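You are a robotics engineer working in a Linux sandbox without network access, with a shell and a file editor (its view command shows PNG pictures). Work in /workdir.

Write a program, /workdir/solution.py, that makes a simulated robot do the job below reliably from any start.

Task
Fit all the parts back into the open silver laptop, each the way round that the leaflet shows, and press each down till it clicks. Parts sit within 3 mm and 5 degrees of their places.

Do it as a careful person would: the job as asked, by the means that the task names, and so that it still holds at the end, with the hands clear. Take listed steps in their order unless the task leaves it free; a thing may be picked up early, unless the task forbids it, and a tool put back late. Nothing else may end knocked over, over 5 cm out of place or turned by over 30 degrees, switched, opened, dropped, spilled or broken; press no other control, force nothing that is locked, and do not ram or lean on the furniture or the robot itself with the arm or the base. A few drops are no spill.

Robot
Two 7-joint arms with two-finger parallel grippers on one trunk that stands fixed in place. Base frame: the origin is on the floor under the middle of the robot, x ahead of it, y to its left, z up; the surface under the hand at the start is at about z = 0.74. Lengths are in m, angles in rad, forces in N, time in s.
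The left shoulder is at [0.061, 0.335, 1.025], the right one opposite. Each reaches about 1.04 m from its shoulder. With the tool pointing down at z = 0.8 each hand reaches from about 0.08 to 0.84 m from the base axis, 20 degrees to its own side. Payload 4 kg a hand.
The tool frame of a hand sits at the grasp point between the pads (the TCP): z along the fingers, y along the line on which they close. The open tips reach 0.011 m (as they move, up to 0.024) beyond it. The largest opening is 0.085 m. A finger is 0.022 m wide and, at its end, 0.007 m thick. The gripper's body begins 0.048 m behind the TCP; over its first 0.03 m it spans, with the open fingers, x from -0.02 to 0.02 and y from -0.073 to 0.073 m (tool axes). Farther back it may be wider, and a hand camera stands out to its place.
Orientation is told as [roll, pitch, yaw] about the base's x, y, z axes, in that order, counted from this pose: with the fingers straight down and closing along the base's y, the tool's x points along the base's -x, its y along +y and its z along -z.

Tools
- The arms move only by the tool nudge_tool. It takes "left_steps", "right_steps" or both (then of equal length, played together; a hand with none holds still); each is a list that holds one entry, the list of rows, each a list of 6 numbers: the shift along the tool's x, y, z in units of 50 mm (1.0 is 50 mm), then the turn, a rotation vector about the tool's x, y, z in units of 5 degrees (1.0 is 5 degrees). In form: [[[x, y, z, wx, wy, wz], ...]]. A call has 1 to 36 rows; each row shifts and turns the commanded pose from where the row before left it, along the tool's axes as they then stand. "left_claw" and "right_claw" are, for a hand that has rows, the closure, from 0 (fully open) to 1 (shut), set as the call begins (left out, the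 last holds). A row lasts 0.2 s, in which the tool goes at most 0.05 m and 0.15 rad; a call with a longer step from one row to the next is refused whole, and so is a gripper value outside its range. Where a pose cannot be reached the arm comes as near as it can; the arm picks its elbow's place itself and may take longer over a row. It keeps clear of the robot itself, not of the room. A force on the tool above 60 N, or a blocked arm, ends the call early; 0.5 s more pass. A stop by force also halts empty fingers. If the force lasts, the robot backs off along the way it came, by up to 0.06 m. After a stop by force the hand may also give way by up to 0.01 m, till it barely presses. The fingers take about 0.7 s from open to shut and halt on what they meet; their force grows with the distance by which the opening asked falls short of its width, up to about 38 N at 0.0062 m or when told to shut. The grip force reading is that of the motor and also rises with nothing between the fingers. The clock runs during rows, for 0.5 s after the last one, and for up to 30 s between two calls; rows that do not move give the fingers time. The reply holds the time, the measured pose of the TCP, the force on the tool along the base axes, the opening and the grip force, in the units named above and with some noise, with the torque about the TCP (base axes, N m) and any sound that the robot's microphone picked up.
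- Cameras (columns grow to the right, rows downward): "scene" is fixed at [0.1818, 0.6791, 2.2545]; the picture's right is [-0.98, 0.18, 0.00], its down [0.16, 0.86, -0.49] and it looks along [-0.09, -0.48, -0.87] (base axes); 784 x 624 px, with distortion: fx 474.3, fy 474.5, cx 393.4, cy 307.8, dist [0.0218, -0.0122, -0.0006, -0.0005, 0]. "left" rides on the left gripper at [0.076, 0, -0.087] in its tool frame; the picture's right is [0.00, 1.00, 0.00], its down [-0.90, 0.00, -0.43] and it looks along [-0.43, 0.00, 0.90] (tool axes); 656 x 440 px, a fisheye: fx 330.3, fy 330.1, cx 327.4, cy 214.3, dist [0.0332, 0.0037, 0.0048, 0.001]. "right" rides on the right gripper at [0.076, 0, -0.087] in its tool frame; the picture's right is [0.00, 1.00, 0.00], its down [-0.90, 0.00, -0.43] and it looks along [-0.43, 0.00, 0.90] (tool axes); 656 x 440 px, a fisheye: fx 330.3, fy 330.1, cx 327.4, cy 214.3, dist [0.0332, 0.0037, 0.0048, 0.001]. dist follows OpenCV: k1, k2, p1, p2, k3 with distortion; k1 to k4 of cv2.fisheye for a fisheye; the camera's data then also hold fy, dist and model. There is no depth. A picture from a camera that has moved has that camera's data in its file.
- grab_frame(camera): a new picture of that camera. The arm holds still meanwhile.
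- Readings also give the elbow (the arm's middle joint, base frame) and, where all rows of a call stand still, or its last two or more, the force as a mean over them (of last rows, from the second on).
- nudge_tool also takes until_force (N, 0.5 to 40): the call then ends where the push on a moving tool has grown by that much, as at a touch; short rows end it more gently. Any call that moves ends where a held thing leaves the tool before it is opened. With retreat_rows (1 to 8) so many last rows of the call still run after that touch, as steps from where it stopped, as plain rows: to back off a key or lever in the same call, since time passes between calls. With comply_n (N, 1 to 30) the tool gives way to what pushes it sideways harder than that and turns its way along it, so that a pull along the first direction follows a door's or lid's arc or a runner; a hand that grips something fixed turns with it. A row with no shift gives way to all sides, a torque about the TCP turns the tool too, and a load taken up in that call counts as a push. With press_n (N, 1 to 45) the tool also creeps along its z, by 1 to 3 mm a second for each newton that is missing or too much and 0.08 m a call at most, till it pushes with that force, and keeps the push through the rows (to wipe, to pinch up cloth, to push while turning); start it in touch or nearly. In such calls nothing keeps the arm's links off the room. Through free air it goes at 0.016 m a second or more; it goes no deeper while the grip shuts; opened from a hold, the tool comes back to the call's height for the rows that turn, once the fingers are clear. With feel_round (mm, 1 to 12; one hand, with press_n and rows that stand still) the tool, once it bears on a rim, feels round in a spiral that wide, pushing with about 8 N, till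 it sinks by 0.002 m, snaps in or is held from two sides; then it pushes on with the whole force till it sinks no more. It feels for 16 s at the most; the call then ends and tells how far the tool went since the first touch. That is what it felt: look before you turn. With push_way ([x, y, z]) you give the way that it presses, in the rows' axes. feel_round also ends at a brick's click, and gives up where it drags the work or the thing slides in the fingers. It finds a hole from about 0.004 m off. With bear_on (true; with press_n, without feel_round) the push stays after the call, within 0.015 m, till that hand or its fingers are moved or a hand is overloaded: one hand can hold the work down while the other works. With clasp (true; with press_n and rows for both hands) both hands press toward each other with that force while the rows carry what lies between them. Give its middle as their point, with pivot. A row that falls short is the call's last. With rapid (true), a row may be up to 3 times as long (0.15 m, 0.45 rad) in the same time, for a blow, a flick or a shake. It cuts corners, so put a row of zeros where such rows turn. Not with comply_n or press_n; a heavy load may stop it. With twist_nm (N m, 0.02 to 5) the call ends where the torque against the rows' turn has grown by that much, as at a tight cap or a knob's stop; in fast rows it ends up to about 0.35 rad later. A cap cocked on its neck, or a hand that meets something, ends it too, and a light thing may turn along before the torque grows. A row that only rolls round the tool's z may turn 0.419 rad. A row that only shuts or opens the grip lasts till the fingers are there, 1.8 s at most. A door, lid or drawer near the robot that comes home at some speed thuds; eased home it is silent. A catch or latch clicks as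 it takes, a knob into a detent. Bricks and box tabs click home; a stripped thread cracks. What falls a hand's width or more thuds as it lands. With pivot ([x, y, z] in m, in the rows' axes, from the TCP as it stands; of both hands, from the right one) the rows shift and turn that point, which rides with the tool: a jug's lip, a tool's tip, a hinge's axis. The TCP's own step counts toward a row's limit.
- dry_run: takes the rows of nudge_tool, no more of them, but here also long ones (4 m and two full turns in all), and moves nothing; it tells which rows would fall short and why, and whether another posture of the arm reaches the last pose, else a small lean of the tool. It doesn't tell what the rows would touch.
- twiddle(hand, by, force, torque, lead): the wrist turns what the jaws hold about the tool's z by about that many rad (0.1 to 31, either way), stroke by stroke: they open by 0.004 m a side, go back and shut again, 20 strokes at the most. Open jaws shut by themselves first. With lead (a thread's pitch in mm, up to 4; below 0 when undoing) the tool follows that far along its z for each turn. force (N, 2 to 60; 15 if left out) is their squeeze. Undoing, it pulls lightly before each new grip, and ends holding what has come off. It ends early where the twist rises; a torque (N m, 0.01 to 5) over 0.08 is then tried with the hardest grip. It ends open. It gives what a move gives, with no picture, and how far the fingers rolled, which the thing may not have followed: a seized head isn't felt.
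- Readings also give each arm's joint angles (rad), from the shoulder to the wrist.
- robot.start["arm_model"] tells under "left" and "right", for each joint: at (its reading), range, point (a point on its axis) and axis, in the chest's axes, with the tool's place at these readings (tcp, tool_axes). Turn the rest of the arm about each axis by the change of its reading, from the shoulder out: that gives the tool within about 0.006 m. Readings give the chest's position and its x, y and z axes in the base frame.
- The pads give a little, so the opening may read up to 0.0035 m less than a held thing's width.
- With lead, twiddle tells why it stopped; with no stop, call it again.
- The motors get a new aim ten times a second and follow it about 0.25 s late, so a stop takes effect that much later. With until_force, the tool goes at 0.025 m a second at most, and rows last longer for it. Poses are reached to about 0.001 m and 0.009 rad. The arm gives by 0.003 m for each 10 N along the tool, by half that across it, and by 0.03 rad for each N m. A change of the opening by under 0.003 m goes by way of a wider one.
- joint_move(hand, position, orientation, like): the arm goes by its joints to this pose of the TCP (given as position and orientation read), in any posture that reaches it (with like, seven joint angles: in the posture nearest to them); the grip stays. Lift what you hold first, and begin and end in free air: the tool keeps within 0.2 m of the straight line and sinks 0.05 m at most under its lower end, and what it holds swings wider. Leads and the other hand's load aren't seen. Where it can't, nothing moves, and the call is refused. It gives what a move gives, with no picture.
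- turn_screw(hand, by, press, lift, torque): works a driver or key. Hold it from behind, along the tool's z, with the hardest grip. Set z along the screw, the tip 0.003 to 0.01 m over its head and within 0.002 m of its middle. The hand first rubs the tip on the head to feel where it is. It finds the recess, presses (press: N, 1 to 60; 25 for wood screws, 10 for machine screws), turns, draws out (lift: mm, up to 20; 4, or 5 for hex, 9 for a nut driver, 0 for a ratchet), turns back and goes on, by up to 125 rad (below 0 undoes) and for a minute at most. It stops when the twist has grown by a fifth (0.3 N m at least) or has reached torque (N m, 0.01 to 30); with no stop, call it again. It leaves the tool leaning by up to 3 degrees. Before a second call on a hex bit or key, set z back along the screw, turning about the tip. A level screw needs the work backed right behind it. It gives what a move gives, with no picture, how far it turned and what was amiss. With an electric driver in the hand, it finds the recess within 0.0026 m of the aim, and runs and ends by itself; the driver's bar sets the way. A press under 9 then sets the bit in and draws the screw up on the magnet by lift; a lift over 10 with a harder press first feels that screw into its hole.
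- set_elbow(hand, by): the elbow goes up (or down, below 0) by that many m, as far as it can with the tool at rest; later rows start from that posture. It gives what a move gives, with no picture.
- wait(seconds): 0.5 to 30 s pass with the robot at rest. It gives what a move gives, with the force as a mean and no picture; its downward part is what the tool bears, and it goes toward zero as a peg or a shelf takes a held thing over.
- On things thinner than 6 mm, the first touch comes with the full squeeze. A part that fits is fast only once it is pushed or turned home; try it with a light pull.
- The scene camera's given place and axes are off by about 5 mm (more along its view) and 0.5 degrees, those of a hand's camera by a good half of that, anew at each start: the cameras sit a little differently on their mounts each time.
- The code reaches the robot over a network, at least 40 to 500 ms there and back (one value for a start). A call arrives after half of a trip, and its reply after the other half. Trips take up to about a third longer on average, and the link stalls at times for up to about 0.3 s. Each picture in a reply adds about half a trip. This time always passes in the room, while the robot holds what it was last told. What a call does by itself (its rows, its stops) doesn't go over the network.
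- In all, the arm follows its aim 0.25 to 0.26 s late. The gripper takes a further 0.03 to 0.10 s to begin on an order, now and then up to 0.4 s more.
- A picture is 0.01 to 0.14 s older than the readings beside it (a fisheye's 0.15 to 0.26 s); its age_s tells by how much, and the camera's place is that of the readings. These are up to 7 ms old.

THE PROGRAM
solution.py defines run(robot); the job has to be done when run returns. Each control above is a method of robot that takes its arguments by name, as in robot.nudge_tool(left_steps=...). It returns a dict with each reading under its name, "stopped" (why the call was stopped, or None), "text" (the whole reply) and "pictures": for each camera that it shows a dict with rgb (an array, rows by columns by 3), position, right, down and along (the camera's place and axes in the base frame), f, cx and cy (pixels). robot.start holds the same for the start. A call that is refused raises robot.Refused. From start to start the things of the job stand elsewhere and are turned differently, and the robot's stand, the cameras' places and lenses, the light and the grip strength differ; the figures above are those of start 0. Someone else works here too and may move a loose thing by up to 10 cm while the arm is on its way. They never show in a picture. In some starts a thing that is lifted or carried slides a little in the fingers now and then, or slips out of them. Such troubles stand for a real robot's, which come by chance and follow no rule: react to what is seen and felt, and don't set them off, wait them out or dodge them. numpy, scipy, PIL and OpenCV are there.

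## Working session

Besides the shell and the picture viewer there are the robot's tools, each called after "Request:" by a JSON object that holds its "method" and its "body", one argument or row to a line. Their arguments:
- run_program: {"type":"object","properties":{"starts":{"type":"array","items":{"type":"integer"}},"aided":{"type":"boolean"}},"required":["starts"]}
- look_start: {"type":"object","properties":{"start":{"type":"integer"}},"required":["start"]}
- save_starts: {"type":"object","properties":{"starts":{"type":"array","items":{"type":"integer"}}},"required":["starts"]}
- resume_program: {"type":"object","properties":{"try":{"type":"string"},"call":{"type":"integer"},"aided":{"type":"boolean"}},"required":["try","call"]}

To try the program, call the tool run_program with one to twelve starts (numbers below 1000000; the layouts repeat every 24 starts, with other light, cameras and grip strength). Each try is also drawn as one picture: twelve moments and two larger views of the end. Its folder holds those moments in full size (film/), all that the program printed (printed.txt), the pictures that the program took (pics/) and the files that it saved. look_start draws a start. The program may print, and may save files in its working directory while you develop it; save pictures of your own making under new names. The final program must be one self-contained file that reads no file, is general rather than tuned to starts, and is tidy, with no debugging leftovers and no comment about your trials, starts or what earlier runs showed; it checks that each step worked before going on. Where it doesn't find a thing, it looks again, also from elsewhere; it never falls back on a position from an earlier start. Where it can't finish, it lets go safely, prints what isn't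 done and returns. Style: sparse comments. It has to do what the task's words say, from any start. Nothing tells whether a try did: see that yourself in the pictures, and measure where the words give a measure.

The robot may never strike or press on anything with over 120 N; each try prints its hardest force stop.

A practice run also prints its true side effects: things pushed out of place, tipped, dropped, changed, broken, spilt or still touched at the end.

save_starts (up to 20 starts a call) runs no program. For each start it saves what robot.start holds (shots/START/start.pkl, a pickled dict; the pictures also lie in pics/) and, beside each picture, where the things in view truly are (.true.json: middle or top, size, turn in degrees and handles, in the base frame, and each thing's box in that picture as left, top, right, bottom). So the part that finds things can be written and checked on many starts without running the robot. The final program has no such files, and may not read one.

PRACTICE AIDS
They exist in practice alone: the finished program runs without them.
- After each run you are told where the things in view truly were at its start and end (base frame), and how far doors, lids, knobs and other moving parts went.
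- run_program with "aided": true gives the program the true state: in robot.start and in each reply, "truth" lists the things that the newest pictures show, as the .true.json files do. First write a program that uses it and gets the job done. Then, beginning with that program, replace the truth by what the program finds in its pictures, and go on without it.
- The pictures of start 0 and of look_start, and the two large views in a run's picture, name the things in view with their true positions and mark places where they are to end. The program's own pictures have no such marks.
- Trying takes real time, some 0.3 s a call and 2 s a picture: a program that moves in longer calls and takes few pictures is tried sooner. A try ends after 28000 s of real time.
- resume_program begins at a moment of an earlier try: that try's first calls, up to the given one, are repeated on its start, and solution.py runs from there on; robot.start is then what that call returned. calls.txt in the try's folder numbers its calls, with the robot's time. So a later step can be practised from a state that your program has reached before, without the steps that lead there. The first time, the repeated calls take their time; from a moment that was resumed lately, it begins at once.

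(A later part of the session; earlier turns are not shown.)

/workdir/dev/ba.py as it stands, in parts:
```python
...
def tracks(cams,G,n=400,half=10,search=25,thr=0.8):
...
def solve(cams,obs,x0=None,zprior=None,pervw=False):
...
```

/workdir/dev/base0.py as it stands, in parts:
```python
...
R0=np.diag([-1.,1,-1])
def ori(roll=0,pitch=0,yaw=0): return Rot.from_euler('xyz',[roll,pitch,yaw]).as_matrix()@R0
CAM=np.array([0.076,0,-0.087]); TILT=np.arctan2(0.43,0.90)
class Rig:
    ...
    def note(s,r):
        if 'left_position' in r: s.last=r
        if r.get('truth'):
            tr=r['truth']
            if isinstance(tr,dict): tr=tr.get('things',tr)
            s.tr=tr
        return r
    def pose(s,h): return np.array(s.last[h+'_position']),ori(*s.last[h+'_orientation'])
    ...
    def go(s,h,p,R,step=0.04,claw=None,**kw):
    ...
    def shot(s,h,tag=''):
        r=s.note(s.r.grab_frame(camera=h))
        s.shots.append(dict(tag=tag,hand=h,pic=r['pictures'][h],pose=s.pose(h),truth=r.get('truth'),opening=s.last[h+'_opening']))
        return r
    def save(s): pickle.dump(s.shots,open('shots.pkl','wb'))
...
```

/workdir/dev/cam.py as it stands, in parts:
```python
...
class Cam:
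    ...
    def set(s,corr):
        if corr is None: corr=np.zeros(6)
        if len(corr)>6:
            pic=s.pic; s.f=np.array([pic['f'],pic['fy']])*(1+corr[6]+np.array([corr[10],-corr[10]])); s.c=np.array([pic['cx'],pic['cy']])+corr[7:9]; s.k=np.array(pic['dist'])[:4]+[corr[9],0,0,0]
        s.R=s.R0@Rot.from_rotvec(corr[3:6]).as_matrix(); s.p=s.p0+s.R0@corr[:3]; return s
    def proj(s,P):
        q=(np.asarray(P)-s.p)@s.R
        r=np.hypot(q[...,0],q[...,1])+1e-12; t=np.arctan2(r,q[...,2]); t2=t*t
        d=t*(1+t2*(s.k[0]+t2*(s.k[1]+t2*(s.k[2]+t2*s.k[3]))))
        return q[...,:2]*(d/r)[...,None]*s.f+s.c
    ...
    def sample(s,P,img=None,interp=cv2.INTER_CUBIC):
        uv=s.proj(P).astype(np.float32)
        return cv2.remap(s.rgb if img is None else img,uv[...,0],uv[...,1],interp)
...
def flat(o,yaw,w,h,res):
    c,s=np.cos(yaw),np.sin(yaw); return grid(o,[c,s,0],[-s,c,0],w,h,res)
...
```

View /workdir/pics/a.png

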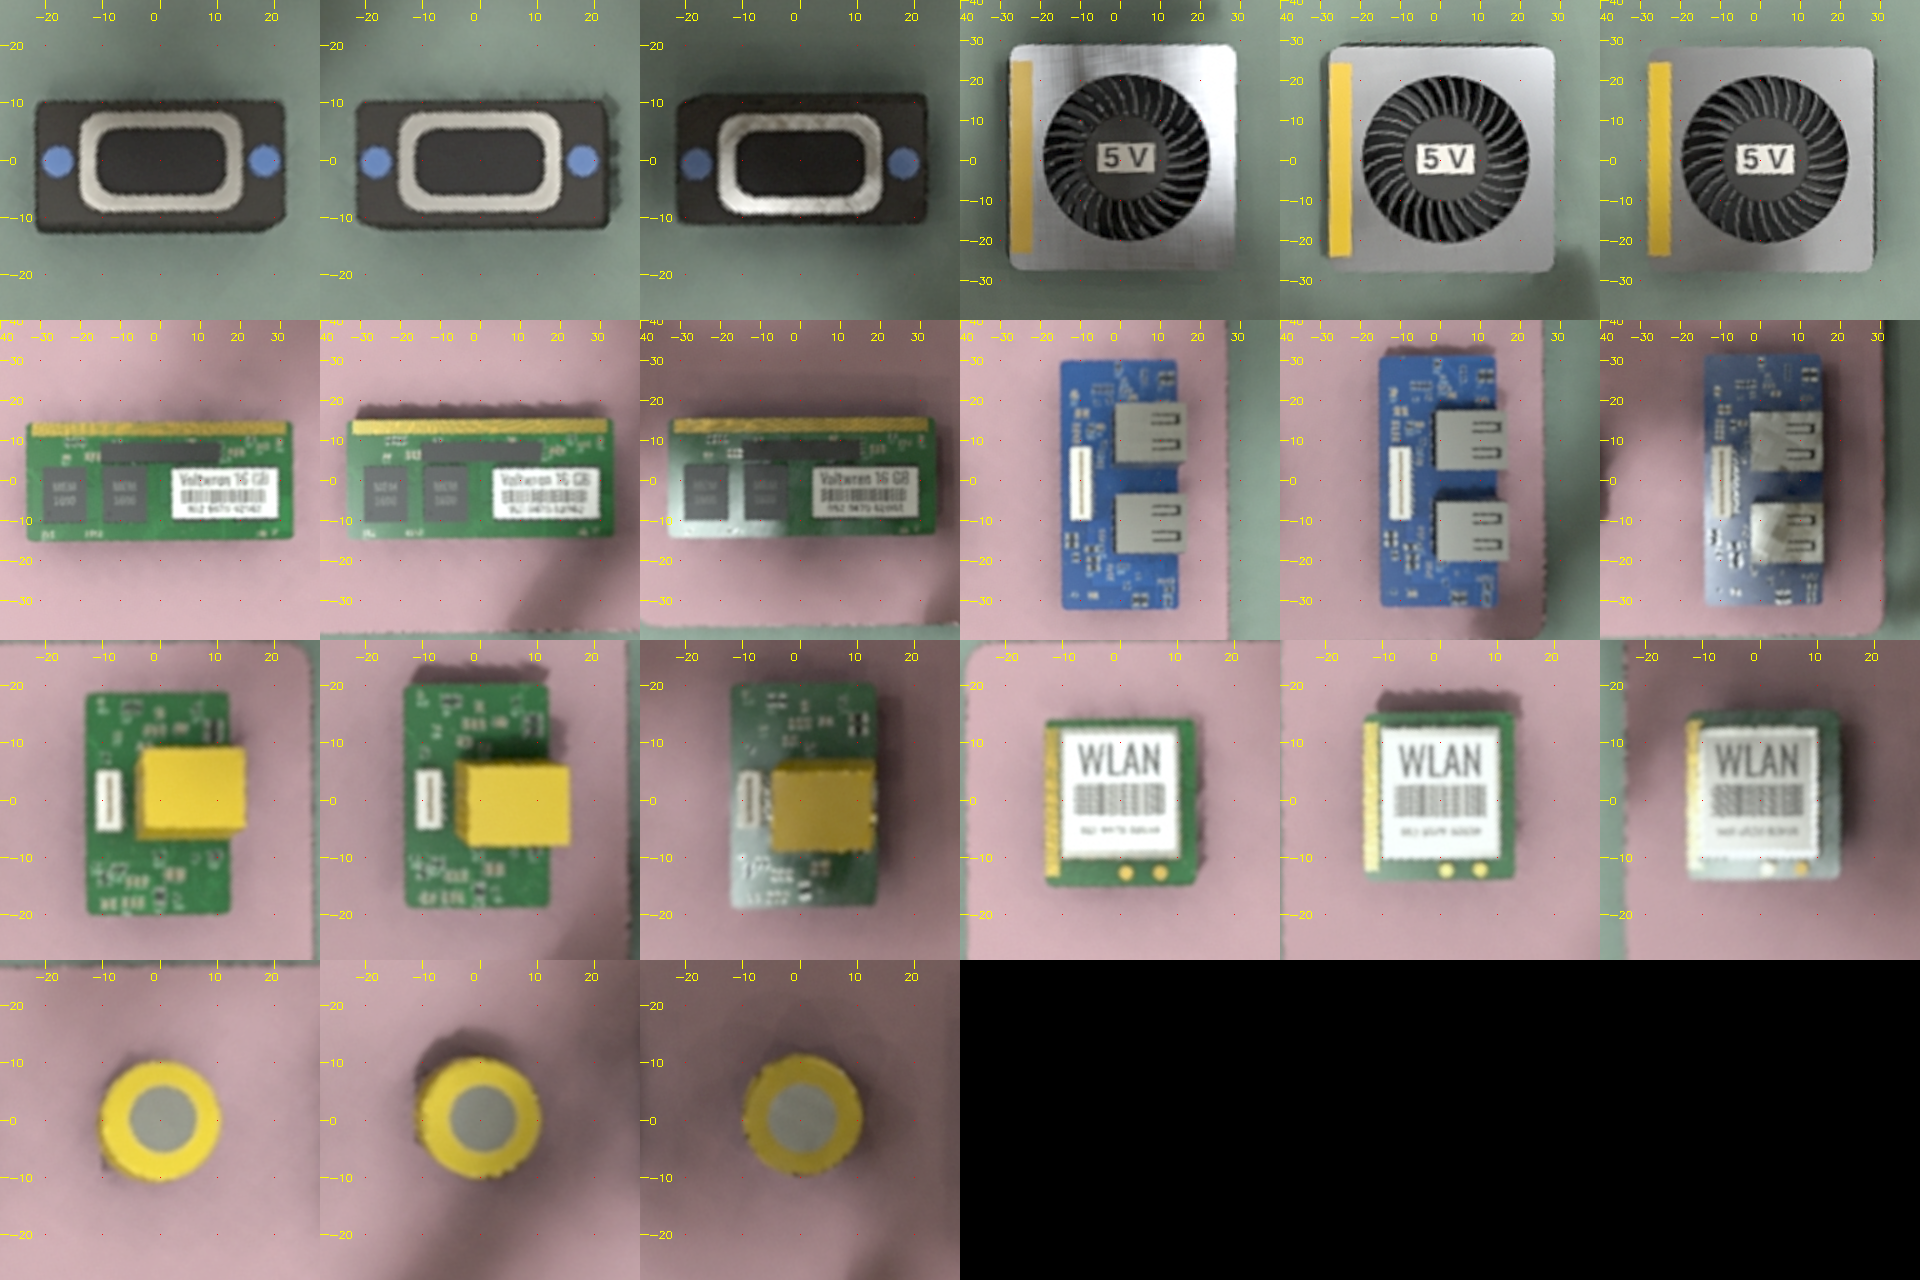

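View /workdir/pics/b.png

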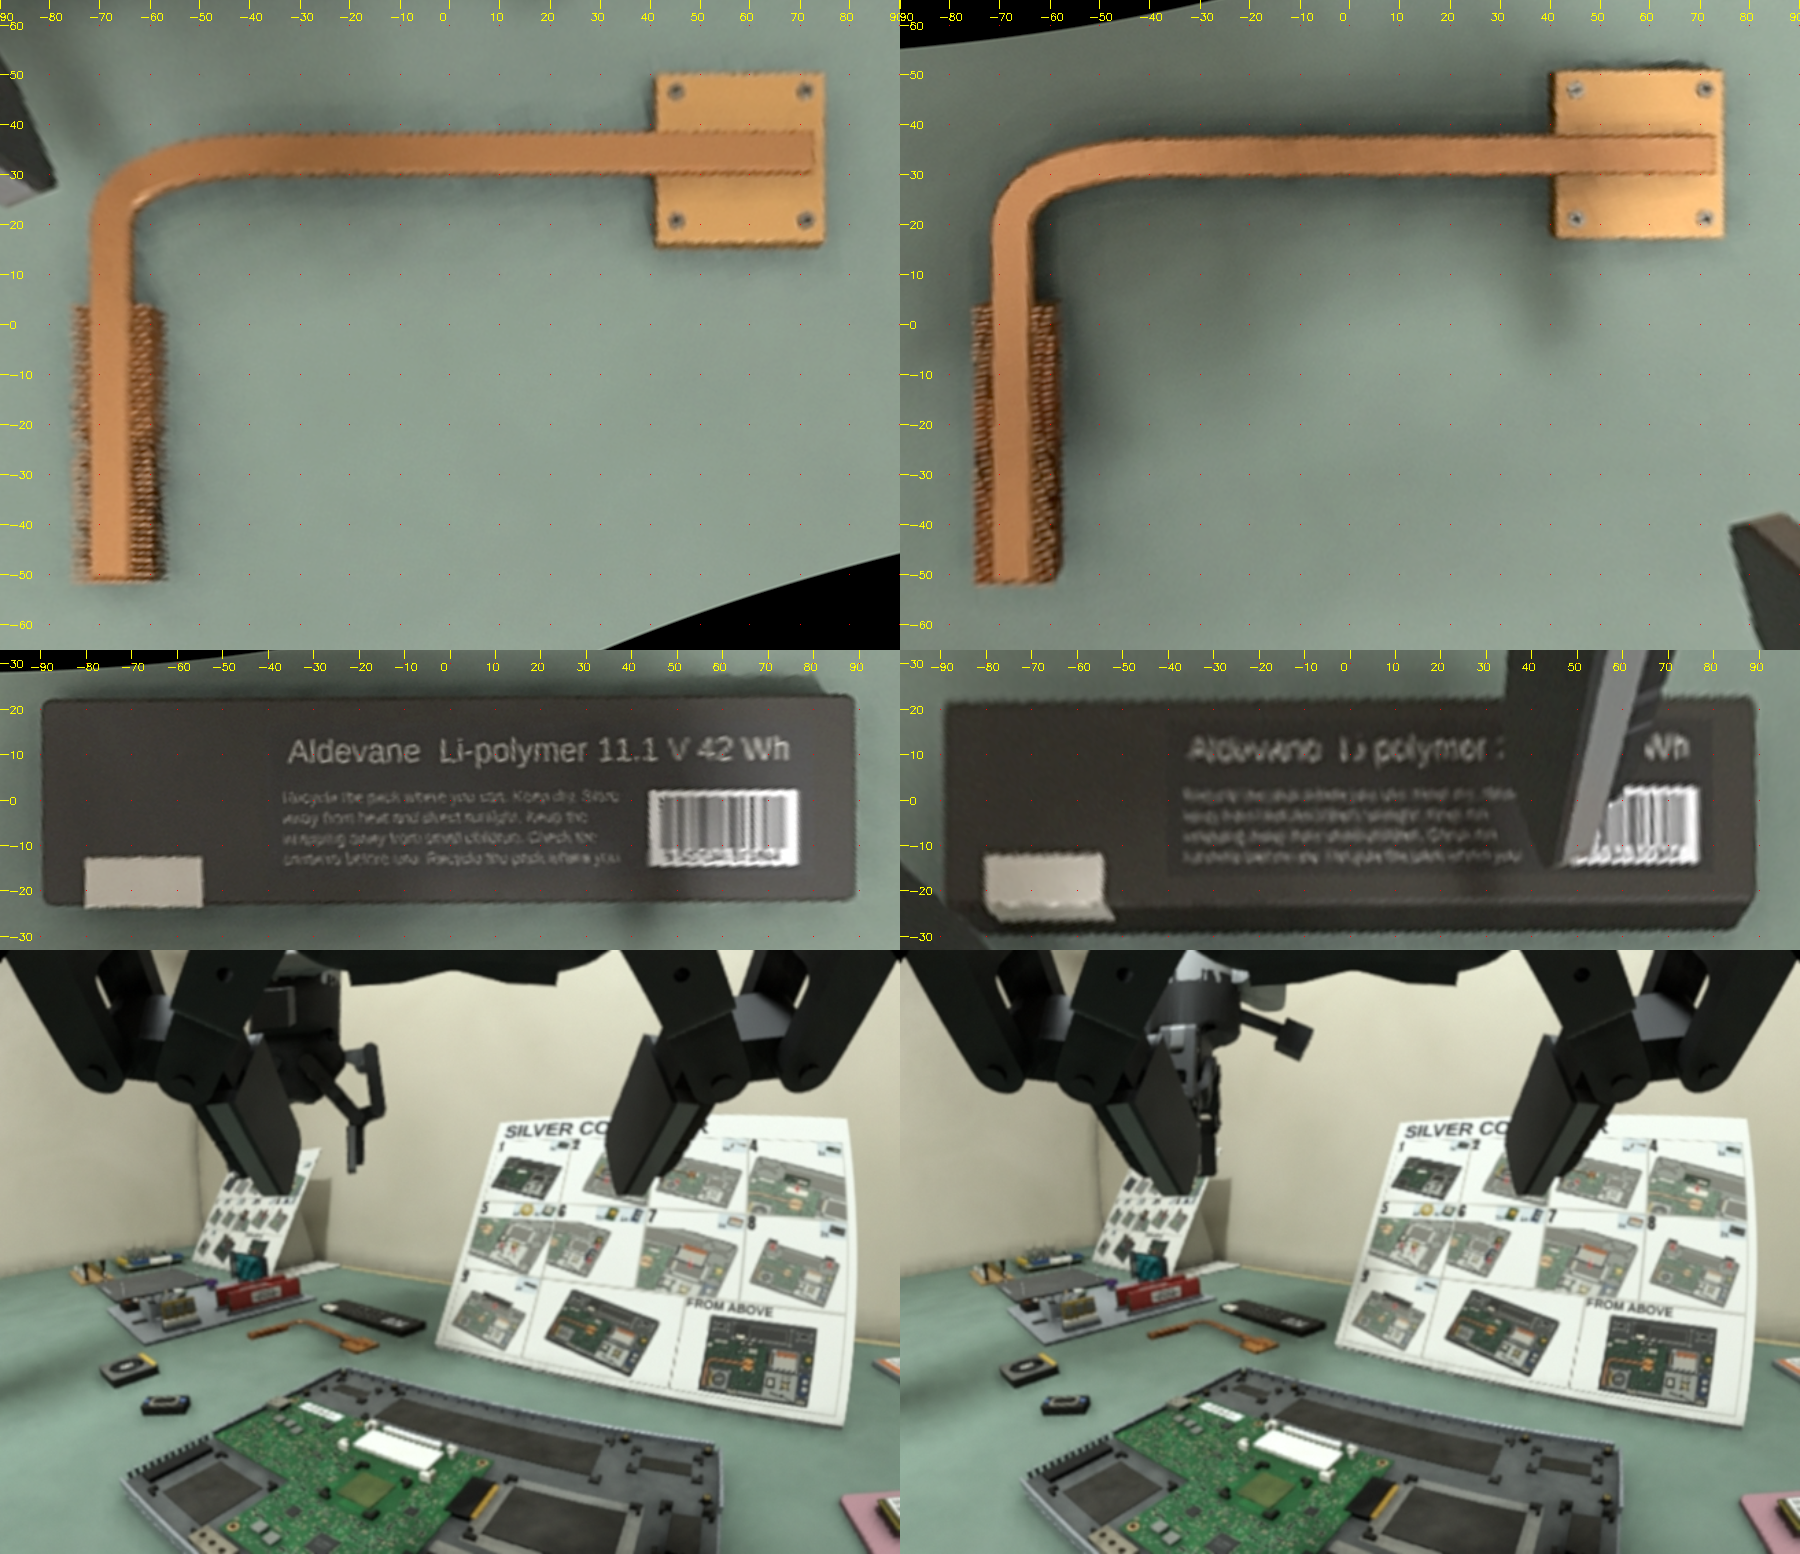

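```bash
cd /workdir; cat > t.py <<'E'
import sys; sys.path.insert(0,'dev')
from ba import *
from base0 import ori
np.set_printoptions(precision=3,suppress=True,linewidth=150)
A=[];B=[]
for s in list(range(26))+[48]:
    d=pickle.load(open(f'shots/{s}/start.pkl','rb'))
    for h in('left','right'):
        c=Cam(d['pictures'][h]); m=d['arm_model'][h]
        R=ori(*d[h+'_orientation']); p=np.array(d[h+'_position'])
        A.append(np.r_[R.T@(c.p-p)*1e3,(R.T@c.R)[:,2],(R.T@c.R)[0,0]])
        R=np.array(d['chest axes']).T@np.array(m['tool_axes']).T; p=np.array(d['chest axes']).T@np.array(m['tcp'])+d['chest position']
        B.append(np.r_[R.T@(c.p-p)*1e3,(R.T@c.R)[:,2],(R.T@c.R)[0,0]])
np.set_printoptions(precision=4)
print(np.mean(A,0),np.std(A,0));print(np.mean(B,0),np.std(B,0))
S=pickle.load(open('runs/004_start20/shots.pkl','rb'))
A=[np.r_[s['pose'][1].T@(Cam(s['pic']).p-s['pose'][0])*1e3,(s['pose'][1].T@Cam(s['pic']).R)[:,2]] for s in S]
print(np.mean(A,0),np.std(A,0)); print(np.array(A[-7:]))
def tip(w): return 0.011+np.sqrt(0.0572**2-(w/2-0.0054)**2)-0.0435
cal=pickle.load(open('dev/cal20.pkl','rb'))
ims=[]
for i in(68,63,65,67):
    s=S[i]; c=Cam(s['pic'],cal['left'][:6]); p,R=s['pose']; w=s['opening']; t=tip(w); im=(255*(s['pic']['rgb']/255)**0.5).astype(np.uint8)
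    for sg in(1,-1):
        for hw,pr in((0.011,[(w/2,t),(w/2+0.007,t),(w/2+0.016,t-0.02),(w/2+0.02,t-0.04),(w/2,t-0.04)]),(0.02,[(w/2,t-0.038),(w/2+0.034,t-0.038),(w/2+0.034,t-0.055),(0.07,-0.09),(0.005,-0.08)])):
            P=np.array([[x,sg*y,z] for x in(-hw,hw) for y,z in pr])@R.T+p
            cv2.polylines(im,[cv2.convexHull(c.proj(P).astype(np.int32))],True,(255,0,0),1)
    ims.append(im[200:])
save('pics/a.png',np.vstack([np.hstack(ims[:2]),np.hstack(ims[2:])]))
E
time python3 t.py
```

```text
[ 76.2887  -0.0244 -86.9051  -0.4302   0.0001   0.9027  -0.0002] [0.2568 0.2374 0.25   0.0008 0.001  0.0004 0.0013]
[ 76.3198   0.014  -86.8907  -0.4302  -0.0001   0.9027  -0.0003] [0.2442 0.2306 0.2442 0.0007 0.0008 0.0003 0.0011]
[ 76.3486   0.0245 -86.9531  -0.4304  -0.0005   0.9026] [0.2641 0.2886 0.1889 0.0007 0.0008 0.0003]
[[ 76.8369   0.1971 -87.1538  -0.4304  -0.0009   0.9026]
 [ 76.8369   0.1971 -87.1538  -0.4304  -0.0009   0.9026]
 [ 76.7671   0.1255 -87.1539  -0.4304  -0.0009   0.9026]
 [ 76.8369   0.1971 -87.1538  -0.4304  -0.0009   0.9026]
 [ 76.8369   0.1971 -87.1538  -0.4304  -0.0009   0.9026]
 [ 76.8369   0.1971 -87.1538  -0.4304  -0.0009   0.9026]
 [ 76.8369   0.1971 -87.1538  -0.4304  -0.0009   0.9026]]
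real	0m0.888s
user	0m0.624s
sys	0m0.247s
```

View /workdir/pics/a.png

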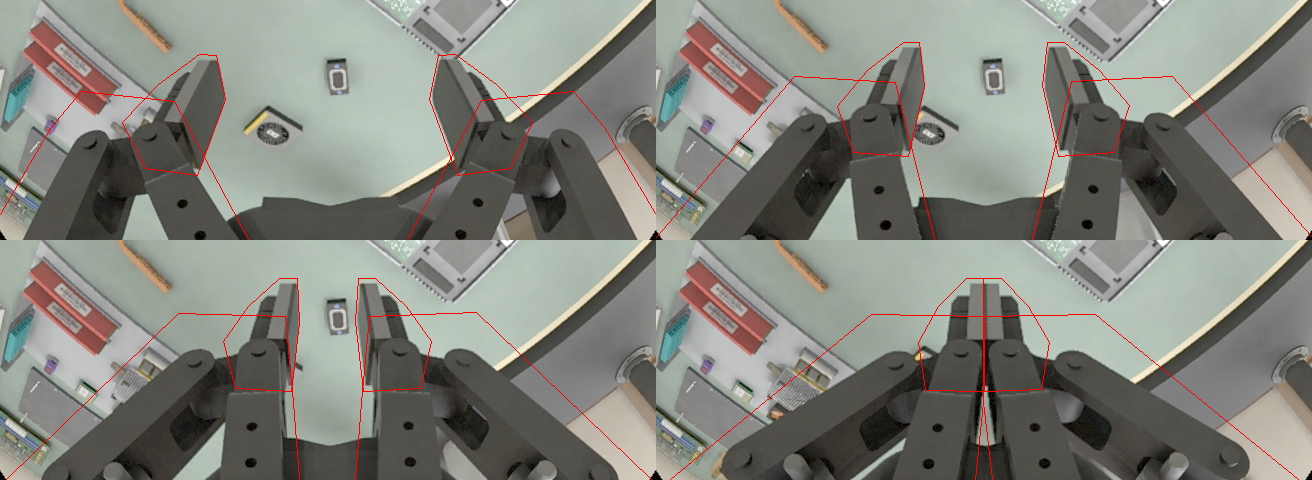

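```bash
cd /workdir; cat > t.py <<'E'
import sys; sys.path.insert(0,'dev')
from ba import *
np.set_printoptions(precision=2,suppress=True,linewidth=150)
S=pickle.load(open('runs/004_start20/shots.pkl','rb'))
G=flat([0.503,0.036,0.753],np.radians(-83),0.37,0.27,0.0005)
cal=pickle.load(open('dev/cal20.pkl','rb'))
sh=S[12:31]
cams=[Cam(s['pic'],cal['left'][:6]) for s in sh]; obs=tracks(cams,G)
M=np.array([[0,1,0],[-.9027,0,-.4303],[-.4303,0,.9027]]).T
for mode in(0,1,2,3):
    cams=[Cam(s['pic']) for s in sh]
    for c,s in zip(cams,sh):
        p,R=s['pose']
        if mode==1: c.p0=p+R@[0.0763,0,-0.0869]; c.R0=R@M
        if mode==2: c.p0=p+c.R0@M.T@[0.0763,0,-0.0869]
        if mode==3: c.p0=(c.p0+p+R@[0.0763,0,-0.0869])/2; c.R0=(c.R0+R@M)/2
    x,P,e,j=solve(cams,obs,None,0.7538)
    print(mode,x[:3]*1e3,np.degrees(x[3:6]),np.median(np.linalg.norm(e,axis=1)))
    print(np.array([np.median(e[j==i],axis=0) for i in range(len(cams))]).T)
E
time python3 t.py
cat > dev/e3.py <<'E'
def run(robot):
    t0=time.time()
    g=Rig(robot); Z=[0.]*6
    T={t['name']:t for t in g.tr}
    C=np.array(T['silver laptop']['centre'])
    def settle(h): return g.note(robot.nudge_tool(**{h+'_steps':[[Z]]}))
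    def over(h,P,z,yaw,tag,back=0.03):
        R=ori(0,0,yaw)
        c=np.array([P[0],P[1],z])+R[:,0]*back
        g.go(h,c-R@CAM,R); settle(h); g.shot(h,tag)
    g.go('left',[0.4,0.4,1.0],ori(0,0,0.5))
    h='right'
    B=np.array([C[0],C[1]+0.0,0.754])
    for yaw,pitch,d in((0,-0.15,0.2),(0,0.25,0.17),(-1.57,-0.15,0.17),(-1.57,0.3,0.2),(-3.14,0.3,0.17),(-3.14,-0.1,0.2),(-4.7,0.3,0.2),(-4.7,-0.1,0.17)):
        R=ori(0,pitch,yaw); a=R@np.array([-np.sin(0.25),0,np.cos(0.25)])
        g.go(h,B-a*d-R@CAM,R); settle(h); g.shot(h,'cal')
    over(h,B,0.89,-3.14,'small')
    for d in([.01,0,0],[.01,0,0],[.01,0,0],[-.01,0,0],[-.01,0,0],[-.01,0,0],[0,.01,0],[0,.01,0],[0,.01,0],[0,-.01,0],[0,-.01,0],[0,-.01,0]):
        r=g.note(robot.nudge_tool(right_steps=[[d+[0,0,0],Z]])); g.shot(h,'small')
    for yaw in (-4.7,-3.14,-1.57,0): over(h,T['slim disk']['centre'],0.88,yaw,'disk',0.04)
    for yaw in (-0.3,-1.87,-3.44,-5.0):
        for nm in ('laptop ram board','blue port board','yellow clock cell'):
            over(h,T[nm]['centre'],0.885,yaw,'rest',0.04)
    g.go(h,[0.36,-0.2,0.86],ori(0,0,-1.57))
    for c in(0,0.2,0.35,0.5,0.7,0.95):
        g.go(h,[0.36,-0.2,0.768],ori(0,0,-1.57))
        g.go(h,[0.36,-0.2,0.768],ori(0,0,-1.57),claw=c)
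        r=g.note(robot.nudge_tool(right_steps=[[[0,0,0.012,0,0,0]]*36],until_force=4)); print('T',c,r['stopped'],r['time'],r[h+'_opening'],r[h+'_position'],r[h+'_ft_force'])
        if c==0: print(r['text'])
        r=g.note(robot.wait(seconds=0.5)); print('T  w',r[h+'_position'],r[h+'_ft_force'])
        r=g.note(robot.nudge_tool(right_steps=[[[0,0,0.03,0,0,0],Z,Z,Z]])); print('T  +1.5',r[h+'_position'],r[h+'_ft_force'])
        if c==0: print(r['text'])
        g.shot(h,'touch')
        r=g.note(robot.nudge_tool(right_steps=[[[0,0,-0.2,0,0,0],Z]])); print('T  -10',r[h+'_position'],r[h+'_ft_force'])
        g.cmd[h]=(g.pose(h)[0],g.cmd[h][1])
    g.go(h,[0.36,-0.2,0.9],ori(0,0,-1.57))
    g.save()
    print('\n'*1900)
E
cat dev/base0.py dev/e3.py > solution.py; grep -A16 -E "^--- (21) " tl.txt | cut -c1-100
```

```text
0 [-0.42  1.31 -5.07] [-0.1   0.1   0.05] 0.29418144723277745
[[-0.01  0.09  0.37  0.2   0.05 -0.01  0.    0.01  0.14  0.01 -0.17 -0.38 -0.27 -0.22 -0.28  0.   -0.15  0.11 -0.05]
 [ 0.09 -0.25  0.03 -0.1   0.06  0.01 -0.27  0.07  0.23 -0.11 -0.32  0.07 -0.07  0.09  0.5  -0.09 -0.03 -0.08  0.2 ]]
1 [-0.6   1.25 -5.12] [-0.14  0.13  0.05] 0.2677776591606975
[[ 0.01 -0.12  0.15 -0.04 -0.13  0.16 -0.02 -0.1  -0.25 -0.08 -0.23  0.06  0.   -0.21 -0.   -0.32  0.25 -0.05  0.17]
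 [ 0.08  0.    0.09 -0.16 -0.1   0.01 -0.09  0.02 -0.07 -0.48  0.06  0.55 -0.17  0.04  0.05 -0.18 -0.06 -0.09 -0.07]]
2 [-0.63  1.36 -5.06] [-0.09  0.13  0.04] 0.2700746643257681
[[ 0.05 -0.19  0.21 -0.1  -0.15  0.19 -0.02 -0.09 -0.14 -0.06 -0.35 -0.01  0.01 -0.11 -0.02 -0.28  0.15 -0.12  0.16]
 [ 0.11 -0.    0.06 -0.17 -0.03  0.01 -0.02  0.1  -0.09 -0.26  0.01  0.57 -0.18  0.09  0.14 -0.16 -0.02 -0.14  0.01]]
3 [-0.52  1.27 -5.08] [-0.11  0.12  0.05] 0.24588409198861966
[[ 0.01 -0.02  0.26  0.09 -0.03  0.08 -0.07 -0.06 -0.06 -0.05 -0.23 -0.17 -0.12 -0.22 -0.1  -0.15  0.04  0.03  0.06]
 [ 0.09 -0.13  0.06 -0.14 -0.03  0.01 -0.18  0.05  0.04 -0.28 -0.14  0.27 -0.13  0.07  0.3  -0.16 -0.04 -0.13  0.07]]
--- 21 [0.4492, 0.098, 1.0839] [0.0, 0.0, 0.0] [0.5345, -0.2941, 0.9916] [-0.0001, -0.0001, 1.0248] 
   black video plug [0.625, -0.615, 0.745] [0.02, 0.011, 0.05] -90.0 90 [0.74, 0.751] 
   blower fan [0.812, 0.262, 0.745] [0.056, 0.056, 0.011] -8.0 0 [0.74, 0.751] 
   blue port board [0.502, -0.379, 0.758] [0.03, 0.064, 0.008] -110.0 0 [0.754, 0.762] 
   charging board [0.58, -0.408, 0.76] [0.026, 0.04, 0.012] -110.0 0 [0.754, 0.765] 
   copper heat pipe [0.627, 0.303, 0.744] [0.151, 0.102, 0.008] -103.0 0 [0.74, 0.748] 
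   flat battery [0.447, 0.304, 0.745] [0.18, 0.046, 0.011] 1.0 0 [0.74, 0.751] 
   laptop ram board [0.527, -0.303, 0.756] [0.068, 0.03, 0.004] -110.0 0 [0.754, 0.758] 
   laptop speaker [0.376, -0.037, 0.745] [0.044, 0.022, 0.01] 122.0 0 [0.74, 0.75] 
   laptop speaker [0.558, 0.179, 0.745] [0.044, 0.022, 0.01] -160.0 0 [0.74, 0.75] 
   pink parts rest [0.552, -0.347, 0.747] [0.16, 0.164, 0.014] -110.0 0 [0.74, 0.754] 
   silver laptop [0.585, -0.028, 0.75] [0.34, 0.236, 0.02] -89.0 0 [0.74, 0.76] 
   slim disk [0.726, -0.406, 0.744] [0.078, 0.054, 0.008] 55.0 0 [0.74, 0.748] 
   wifi module [0.614, -0.316, 0.756] [0.027, 0.03, 0.004] -110.0 0 [0.754, 0.758] 
   yellow clock cell [0.598, -0.361, 0.757] [0.021, 0.02, 0.006] -110.0 0 [0.754, 0.759] 
--- 22 [0.5217, 0.1528, 0.9878] [0.0, 0.0, 0.002] [0.4752, -0.264, 1.087] [-0.0, 0.0002, 1.0248] [-0
   blower fan [0.43, 0.172, 0.745] [0.056, 0.056, 0.011] -62.0 0 [0.74, 0.751] 
real	0m5.274s
user	0m7.991s
sys	0m0.415s
```

```bash
cd /workdir; sed -i 's/0.36,-0.2,/0.34,-0.26,/g' dev/e3.py; cat dev/base0.py dev/e3.py > solution.py
```

```text
(no output)
```

Request:
{"method": "run_program", "body": {
  "starts": [7],
  "aided": true
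}}

```text
start 7: the program ran to its end; ended at 232 s after 144 calls; force stops 0; side effects: none; picture: runs/005_start7/film.png
truly, at the start (base frame, m): silver laptop middle [0.478, -0.028, 0.75], turned 12.0 degrees; blower fan middle [0.399, 0.23, 0.745], turned 93.0 degrees; copper heat pipe middle [0.644, 0.214, 0.744], turned -90.0 degrees; laptop ram board middle [0.471, -0.381, 0.756], turned -68.0 degrees; wifi module middle [0.543, -0.332, 0.756], turned -68.0 degrees; yellow clock cell middle [0.562, -0.376, 0.757], turned -68.0 degrees; slim disk middle [0.57, -0.23, 0.744], turned -16.0 degrees; blue port board middle [0.503, -0.454, 0.758], turned -68.0 degrees; charging board middle [0.581, -0.422, 0.76], turned -68.0 degrees; flat battery middle [0.787, 0.187, 0.745], turned -69.0 degrees; laptop speaker middle [0.531, 0.208, 0.745], turned 127.0 degrees; laptop speaker middle [0.577, 0.346, 0.745], turned 27.0 degrees; pink parts rest middle [0.518, -0.396, 0.747], turned -68.0 degrees; power module middle [0.543, 0.412, 0.766], turned -90.0 degrees; leaflet middle [0.789, -0.163, 0.873], turned -91.0 degrees; red ram stick middle [0.685, 0.408, 0.763], turned -90.0 degrees
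truly, at the end (base frame, m): silver laptop middle [0.478, -0.028, 0.75], turned 12.0 degrees; blower fan middle [0.399, 0.23, 0.745], turned 93.0 degrees; copper heat pipe middle [0.644, 0.214, 0.744], turned -90.0 degrees; laptop ram board middle [0.471, -0.381, 0.756], turned -68.0 degrees; wifi module middle [0.543, -0.332, 0.756], turned -68.0 degrees; yellow clock cell middle [0.562, -0.376, 0.757], turned -68.0 degrees; slim disk middle [0.57, -0.23, 0.744], turned -16.0 degrees; blue port board middle [0.503, -0.454, 0.758], turned -68.0 degrees; charging board middle [0.581, -0.422, 0.76], turned -68.0 degrees; flat battery middle [0.787, 0.187, 0.745], turned -69.0 degrees; laptop speaker middle [0.531, 0.208, 0.745], turned 127.0 degrees; laptop speaker middle [0.577, 0.346, 0.745], turned 27.0 degrees; pink parts rest middle [0.518, -0.396, 0.747], turned -68.0 degrees; power module middle [0.543, 0.412, 0.766], turned -90.0 degrees; finned heat sink middle [0.543, 0.49, 0.763], turned -90.0 degrees; cooler fan middle [0.523, 0.588, 0.753], turned -90.0 degrees

right err [  1.8 -17.3   6.6] [ 1.23 -0.87  9.84] 220.4 [0.958, 1.728, 2.073, 2.417, -1.304, 2.039, -3.063] []
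T 0.95 stopped in row 21 (right hand): the force on the tool changed by as much as was asked; the commanded pose now lies on the row's line, as far along as the tool got 225.4 0.0046 [0.3413, -0.2775, 0.7642] [-0.1, 0.8, 1.3]
T  w [0.3413, -0.2775, 0.7643] [-0.1, 0.3, 0.9]
T  +1.5 [0.3408, -0.278, 0.7644] [0.6, 1.8, 3.0]
T  -10 [0.3409, -0.2779, 0.7737] [0.3, 0.0, -0.6]
right err [  -1.2  -16.2 -106.5] [ 1.05 -1.01  8.36] 231.8 [0.953, 1.689, 2.136, 2.412, -1.229, 2.049, -3.063] []
```

```bash
cd /workdir; grep -E "err|^T|STOP" runs/005_start7/printed.txt | sed 's/the force on the tool changed.*tool got//' | cut -c1-150 | sed -n '1,75p'
```

```text
left err [-2.8  0.9 -1.9] [-0.25 -0.14 -0.06] 2.5 [-0.567, 0.166, -0.41, 1.857, 0.068, 1.133, 2.777] []
right err [ 0.84 -1.5  -0.15] [-0.11  0.   -0.13] 5.3 [0.101, 0.866, -1.009, 1.613, 0.96, 1.093, 1.747] []
right err [ 1.39 -2.2   0.7 ] [0.11 0.11 0.14] 8.9 [0.122, 1.183, -1.031, 1.061, 0.744, 1.478, 2.178] []
right err [-0.72 -0.95  0.69] [-0.11 -0.17 -0.2 ] 14.0 [0.326, 0.826, -0.595, 1.489, 0.6, 1.121, 0.466] []
right err [ 0.05 -0.31 -0.48] [-0.17 -0.11 -0.09] 17.7 [-0.19, 0.777, -0.866, 1.791, 0.482, 0.691, 0.744] []
right err [-1.01  0.29 -0.61] [-0.11 -0.   -0.03] 22.9 [1.025, 0.59, 0.26, 1.979, 0.199, 0.389, -0.997] []
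right err [-1.77  0.73  1.8 ] [ 0.11 -0.23 -0.01] 26.6 [0.574, 0.688, -0.059, 1.485, -0.023, 1.047, -0.607] []
right err [-0.8  -0.69 -0.18] [ 0.12 -0.22 -0.17] 31.8 [1.045, 0.932, 0.483, 1.148, -0.157, 1.321, -2.211] []
right err [-0.48  1.59  0.18] [-0.05 -0.23 -0.03] 35.0 [0.81, 0.716, 0.311, 1.576, -0.38, 0.855, -1.887] []
right err [-0.2   0.57 -0.3 ] [ 0.   -0.17 -0.07] 40.1 [0.651, 0.698, -0.045, 1.719, 0.049, 0.723, -0.724] []
right err [1.05 2.1  2.3 ] [0.11 0.06 0.1 ] 68.8 [0.469, 0.81, 0.356, 1.541, -0.344, 0.853, -1.545] []
right err [-1.2  -0.14  1.1 ] [-0.23 -0.12  0.34] 74.0 [0.168, 0.723, -0.061, 1.707, 0.068, 0.712, -0.258] []
right err [-1.03 -0.3  -1.  ] [-0.11  0.11 -0.06] 79.3 [-0.171, 0.841, -0.497, 1.581, 0.497, 0.848, 1.051] []
right err [ 0.3 -0.3  0.6] [0.29 0.   0.29] 84.5 [-0.25, 1.026, -0.852, 1.405, 0.813, 1.077, 2.398] []
right err [-0.39 -0.56  2.7 ] [ 0.06 -0.2   0.4 ] 88.2 [-0.661, 0.841, -0.836, 1.808, 0.812, 0.869, 2.279] []
right err [ 0.91 -3.16 -1.6 ] [ 0.22 -0.07 -0.  ] 91.2 [-0.763, 0.925, -0.836, 1.632, 0.801, 0.96, 2.482] []
right err [-0.19  0.64  1.1 ] [-0.11  0.03  0.  ] 94.5 [-0.532, 0.976, -0.813, 1.468, 0.775, 1.038, 2.375] []
right err [-2.09 -0.3   2.2 ] [-0.19 -0.24 -0.17] 99.6 [-0.52, 0.646, -0.442, 1.963, 0.461, 0.625, 1.049] []
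right err [ 0.81 -3.1   0.1 ] [ 0.13 -0.16  0.17] 102.7 [-0.66, 0.738, -0.461, 1.77, 0.456, 0.738, 1.234] []
right err [-1.89 -1.2  -0.4 ] [-0.14 -0.08  0.06] 106.0 [-0.438, 0.789, -0.442, 1.646, 0.436, 0.805, 1.075] []
right err [-1.29 -0.38  0.5 ] [ 0.1  -0.27 -0.07] 111.1 [-0.119, 0.559, -0.007, 2.072, 0.002, 0.508, -0.19] []
right err [-0.99 -0.68  1.3 ] [0.31 0.03 0.16] 114.2 [-0.295, 0.621, -0.021, 1.915, 0.012, 0.607, -0.03] []
right err [ 1.41 -2.58  1.8 ] [0.  0.  0.1] 117.5 [-0.082, 0.689, 0.002, 1.751, -0.002, 0.703, -0.213] []
right err [-0.61  1.28  0.8 ] [ 0.23 -0.25 -0.13] 122.5 [0.246, 0.639, 0.415, 1.941, -0.421, 0.642, -1.422] []
right err [-0.11 -0.72  0.  ] [-0.05 -0.16 -0.01] 125.8 [0.075, 0.703, 0.415, 1.798, -0.405, 0.724, -1.299] []
right err [-2.61  2.88 -0.4 ] [-0.23 -0.17 -0.01] 129.3 [0.25, 0.784, 0.436, 1.62, -0.412, 0.827, -1.503] []
right err [18.  -8.  -3.2] [ 1.000e-02 -1.100e-01  1.364e+01] 136.5 [0.976, 1.555, 2.229, 2.262, -1.103, 2.049, -3.063] []
right err [15.7 -8.1 83.9] [-0.1  -0.13 13.24] 137.7 [0.977, 1.564, 2.224, 2.276, -1.108, 2.046, -3.065] []
right err [14.2 -9.7 78.8] [ 0.53 -0.06 12.72] 138.8 [0.969, 1.569, 2.21, 2.288, -1.117, 2.044, -3.06] []
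T 0 None 147.2 0.0853 [0.3541, -0.2697, 0.8259] [0.2, -0.2, 1.4]
T  w [0.3542, -0.2697, 0.826] [-0.3, 0.2, 0.1]
T  +1.5 [0.3544, -0.2697, 0.825] [0.0, 0.0, -0.9]
T  -10 [0.3554, -0.2694, 0.8349] [0.7, 0.3, 1.2]
right err [14.2 -9.5 66.8] [ 0.53 -0.11 12.72] 154.9 [0.969, 1.599, 2.192, 2.306, -1.148, 2.047, -3.061] []
right err [ 12.1 -10.1  62.7] [ 0.47 -0.64 12.26] 156.6 [0.97, 1.606, 2.189, 2.323, -1.157, 2.042, -3.06] []
T 0.2 None 164.8 0.0681 [0.3516, -0.2719, 0.8096] [1.2, -0.1, 0.2]
T  w [0.3516, -0.2718, 0.8096] [0.1, -0.1, 0.2]
T  +1.5 [0.3517, -0.2715, 0.8078] [-0.6, -0.6, -0.5]
T  -10 [0.3525, -0.2726, 0.8181] [-0.1, 0.4, -0.4]
right err [ 11.3 -12.6  46.9] [ 0.47 -0.64 11.74] 171.0 [0.962, 1.646, 2.162, 2.346, -1.197, 2.047, -3.06] []
right err [  9.7 -13.   45.9] [ 0.47 -0.65 11.28] 172.6 [0.963, 1.648, 2.162, 2.351, -1.196, 2.046, -3.063] []
T 0.35 None 180.7 0.0554 [0.3491, -0.2725, 0.7941] [0.2, 0.2, -0.2]
T  w [0.3492, -0.2725, 0.7942] [-0.3, -0.3, -0.6]
T  +1.5 [0.3483, -0.2725, 0.7918] [-0.1, 0.2, 0.5]
T  -10 [0.3482, -0.2731, 0.8018] [-0.1, 0.5, -0.3]
right err [  7.2 -13.2  31.7] [ 0.87 -0.61 11.05] 187.2 [0.962, 1.679, 2.135, 2.374, -1.232, 2.047, -3.06] []
right err [  6.3 -13.2  30.7] [ 0.86 -0.61 10.54] 188.8 [0.962, 1.679, 2.133, 2.377, -1.234, 2.047, -3.067] []
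T 0.5 None 197.1 0.042 [0.3453, -0.2753, 0.7762] [-1.2, -0.3, -0.6]
T  w [0.3453, -0.2753, 0.7762] [-1.1, 0.6, -0.3]
T  +1.5 [0.3455, -0.2753, 0.7741] [0.6, 0.4, 0.5]
T  -10 [0.346, -0.2744, 0.7836] [-0.3, 0.7, -0.7]
right err [  4.6 -14.4  15.4] [ 1.18 -0.92 10.82] 203.4 [0.958, 1.717, 2.101, 2.4, -1.281, 2.053, -3.054] []
right err [  4.7 -14.5  15.4] [ 1.17 -0.87 10.36] 204.6 [0.958, 1.717, 2.101, 2.4, -1.281, 2.054, -3.063] []
T 0.7 stopped in row 35 (right hand):  212.5 0.0253 [0.3433, -0.2765, 0.7644] [-0.5, -0.5, 0.5]
T  w [0.3433, -0.2765, 0.7644] [-0.1, 0.4, 0.2]
T  +1.5 [0.3427, -0.2764, 0.764] [0.7, 0.1, 3.0]
T  -10 [0.3426, -0.2773, 0.7745] [-0.4, 0.2, -0.7]
right err [  1.8 -17.3   6.7] [ 1.23 -0.87  9.84] 218.7 [0.958, 1.728, 2.073, 2.417, -1.304, 2.039, -3.063] []
right err [  1.8 -17.3   6.6] [ 1.23 -0.87  9.84] 220.4 [0.958, 1.728, 2.073, 2.417, -1.304, 2.039, -3.063] []
T 0.95 stopped in row 21 (right hand):  225.4 0.0046 [0.3413, -0.2775, 0.7642] [-0.1, 0.8, 1.3]
T  w [0.3413, -0.2775, 0.7643] [-0.1, 0.3, 0.9]
T  +1.5 [0.3408, -0.278, 0.7644] [0.6, 1.8, 3.0]
T  -10 [0.3409, -0.2779, 0.7737] [0.3, 0.0, -0.6]
right err [  -1.2  -16.2 -106.5] [ 1.05 -1.01  8.36] 231.8 [0.953, 1.689, 2.136, 2.412, -1.229, 2.049, -3.063] []
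```

```bash
cd /workdir; grep -B1 -A22 "^T  +1.5" runs/005_start7/printed.txt | head -26 | grep -v -E "left|chest"; cat > t.py <<'E'
import sys; sys.path.insert(0,'dev')
from ba import *
np.set_printoptions(precision=2,suppress=True,linewidth=150)
S=pickle.load(open('runs/005_start7/shots.pkl','rb'))
M=np.array([[0,1,0],[-.9027,0,-.4303],[-.4303,0,.9027]]).T
def mk(s):
    c=Cam(s['pic']); p,R=s['pose']; c.p0=(c.p0+p+R@[0.07632,0,-0.08692])/2; c.R0=(c.R0+R@M)/2; return c.set(None)
G=flat([0.478,-0.028,0.753],np.radians(12),0.37,0.27,0.0005)
cams=[mk(s) for s in S[:8]]; x=None
for it in range(2):
    obs=tracks(cams,G); x,P,e,j=solve(cams,obs,x,None,pervw=it==1)
    print(x[:3]*1e3,np.degrees(x[3:6]),np.median(np.linalg.norm(e,axis=1)),np.percentile(P[:,2],[10,25,50,75,90])*1e3)
pickle.dump(x[:6],open('dev/cal7.pkl','wb'))
sm=[s for s in S if s['tag']=='small']
c0=mk(sm[0]).set(x[:6]); G=flat([0.44,-0.04,0.7538],0,0.08,0.08,0.0002)
def o(s): return cv2.cvtColor(c0.sample(G,s['pic']['rgb']),cv2.COLOR_RGB2GRAY).astype(np.float32)
for s in sm:
    W=np.eye(2,3,dtype=np.float32); W=cv2.findTransformECC(cv2.GaussianBlur(o(sm[0]),(0,0),4),cv2.GaussianBlur(o(s),(0,0),4),W,cv2.MOTION_TRANSLATION)[1]
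    print((s['pose'][0]-sm[0]['pose'][0])*1e3,(s['pic']['position']-sm[0]['pic']['position'])*1e3,W[:,2]*[-.2,.2])
P={'disk':[[0.57,-0.23]]*4,'rest':[[0.471,-0.381],[0.503,-0.454],[0.562,-0.376]]*4}
for tag in P:
  for s,q in zip([s for s in S if s['tag']==tag],P[tag]):
    p,R=s['pose']; print(tag,(p+R@[0.036,0,-0.087]-[*q,0.88 if tag=='disk' else 0.885])*1e3)
E
time python3 t.py
```

```text
T  w [0.3542, -0.2697, 0.826] [-0.3, 0.2, 0.1]
T  +1.5 [0.3544, -0.2697, 0.825] [0.0, 0.0, -0.9]
time: 151.1
right_position: [0.3544, -0.2697, 0.825]
right_orientation: [0.003, 0.009, -1.348]
right_ft_force: [0.0, 0.0, -0.9]
right_mean force: [-0.33, 0.04, 0.0]
right_moment: [0.0, 0.02, 0.02]
right_opening: 0.0853
right_grip_force: 0.0
right_joint angles: [0.969, 1.625, 2.175, 2.314, -1.176, 2.051, -3.063]
right_elbow: [0.3108, 0.0089, 0.9959]
right joints allow a turn about the tool's z of: [0.0, -6.283]
--
T  w [0.3516, -0.2718, 0.8096] [0.1, -0.1, 0.2]
[ 1.9   1.05 -0.19] [ 0.13 -0.22  0.07] 0.2408822601926663 [750.99 752.25 754.08 754.68 756.45]
[ 2.09  1.13 -0.09] [ 0.15 -0.31  0.26] 0.13592174629920517 [751.   752.3  754.11 754.6  756.13]
[0. 0. 0.] [0. 0. 0.] [-0. -0.]
[ 1.1 -1.1  0. ] [ 1.2 -0.8  0.2] [ 1.14 -0.81]
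[ 1.1 -1.1  0. ] [ 1.2 -0.8  0.3] [ 1.12 -0.8 ]
[ 1.1 -1.1  0. ] [ 1.2 -0.7  0.3] [ 1.09 -0.78]
[ 1.1 -1.1  0. ] [ 1.2 -0.8  0.3] [ 1.12 -0.81]
[ 0.1 -1.1 -0.2] [ 0.1 -1.3 -0.1] [ 0.18 -1.11]
[-0.9 -0.4 -0.4] [-1.  -0.2  0. ] [-0.93 -0.28]
[-0.9 -0.4 -0.4] [-1.1 -0.2 -0.1] [-0.92 -0.29]
[-0.9 -1.6 -0.2] [-0.9 -1.5  0. ] [-0.76 -1.26]
[-0.9 -2.7 -0.1] [-0.3 -2.3  0. ] [-0.59 -2.25]
[ 0.2 -2.2 -0.3] [ 0.2 -2.2 -0.3] [ 0.37 -2.13]
[ 0.1 -1.3 -1.2] [ 0.  -1.3 -1. ] [ 0.81 -1.12]
[-0.5 -0.7  0.1] [-0.4 -0.5  0.2] [-0.31 -0.43]
disk [1.32 1.63 2.63]
disk [-1.38  0.29  0.87]
disk [-0.92 -0.13 -1.07]
disk [-0.07 -0.61  0.53]
rest [-0.07 -0.15  2.49]
rest [ 0.44 -2.61 -1.77]
rest [-0.26  0.79  1.13]
rest [-2.29 -0.09  2.13]
rest [ 0.43 -2.91 -0.2 ]
rest [-3.07 -1.11 -0.1 ]
rest [-1.18 -0.48  0.24]
rest [-0.99 -0.94  1.77]
rest [ 1.11 -2.34  2.07]
rest [-0.62  0.72  0.52]
rest [-0.62 -0.28  0.27]
rest [-2.93  2.66 -0.06]
real	0m3.517s
user	0m4.833s
sys	0m0.277s
```

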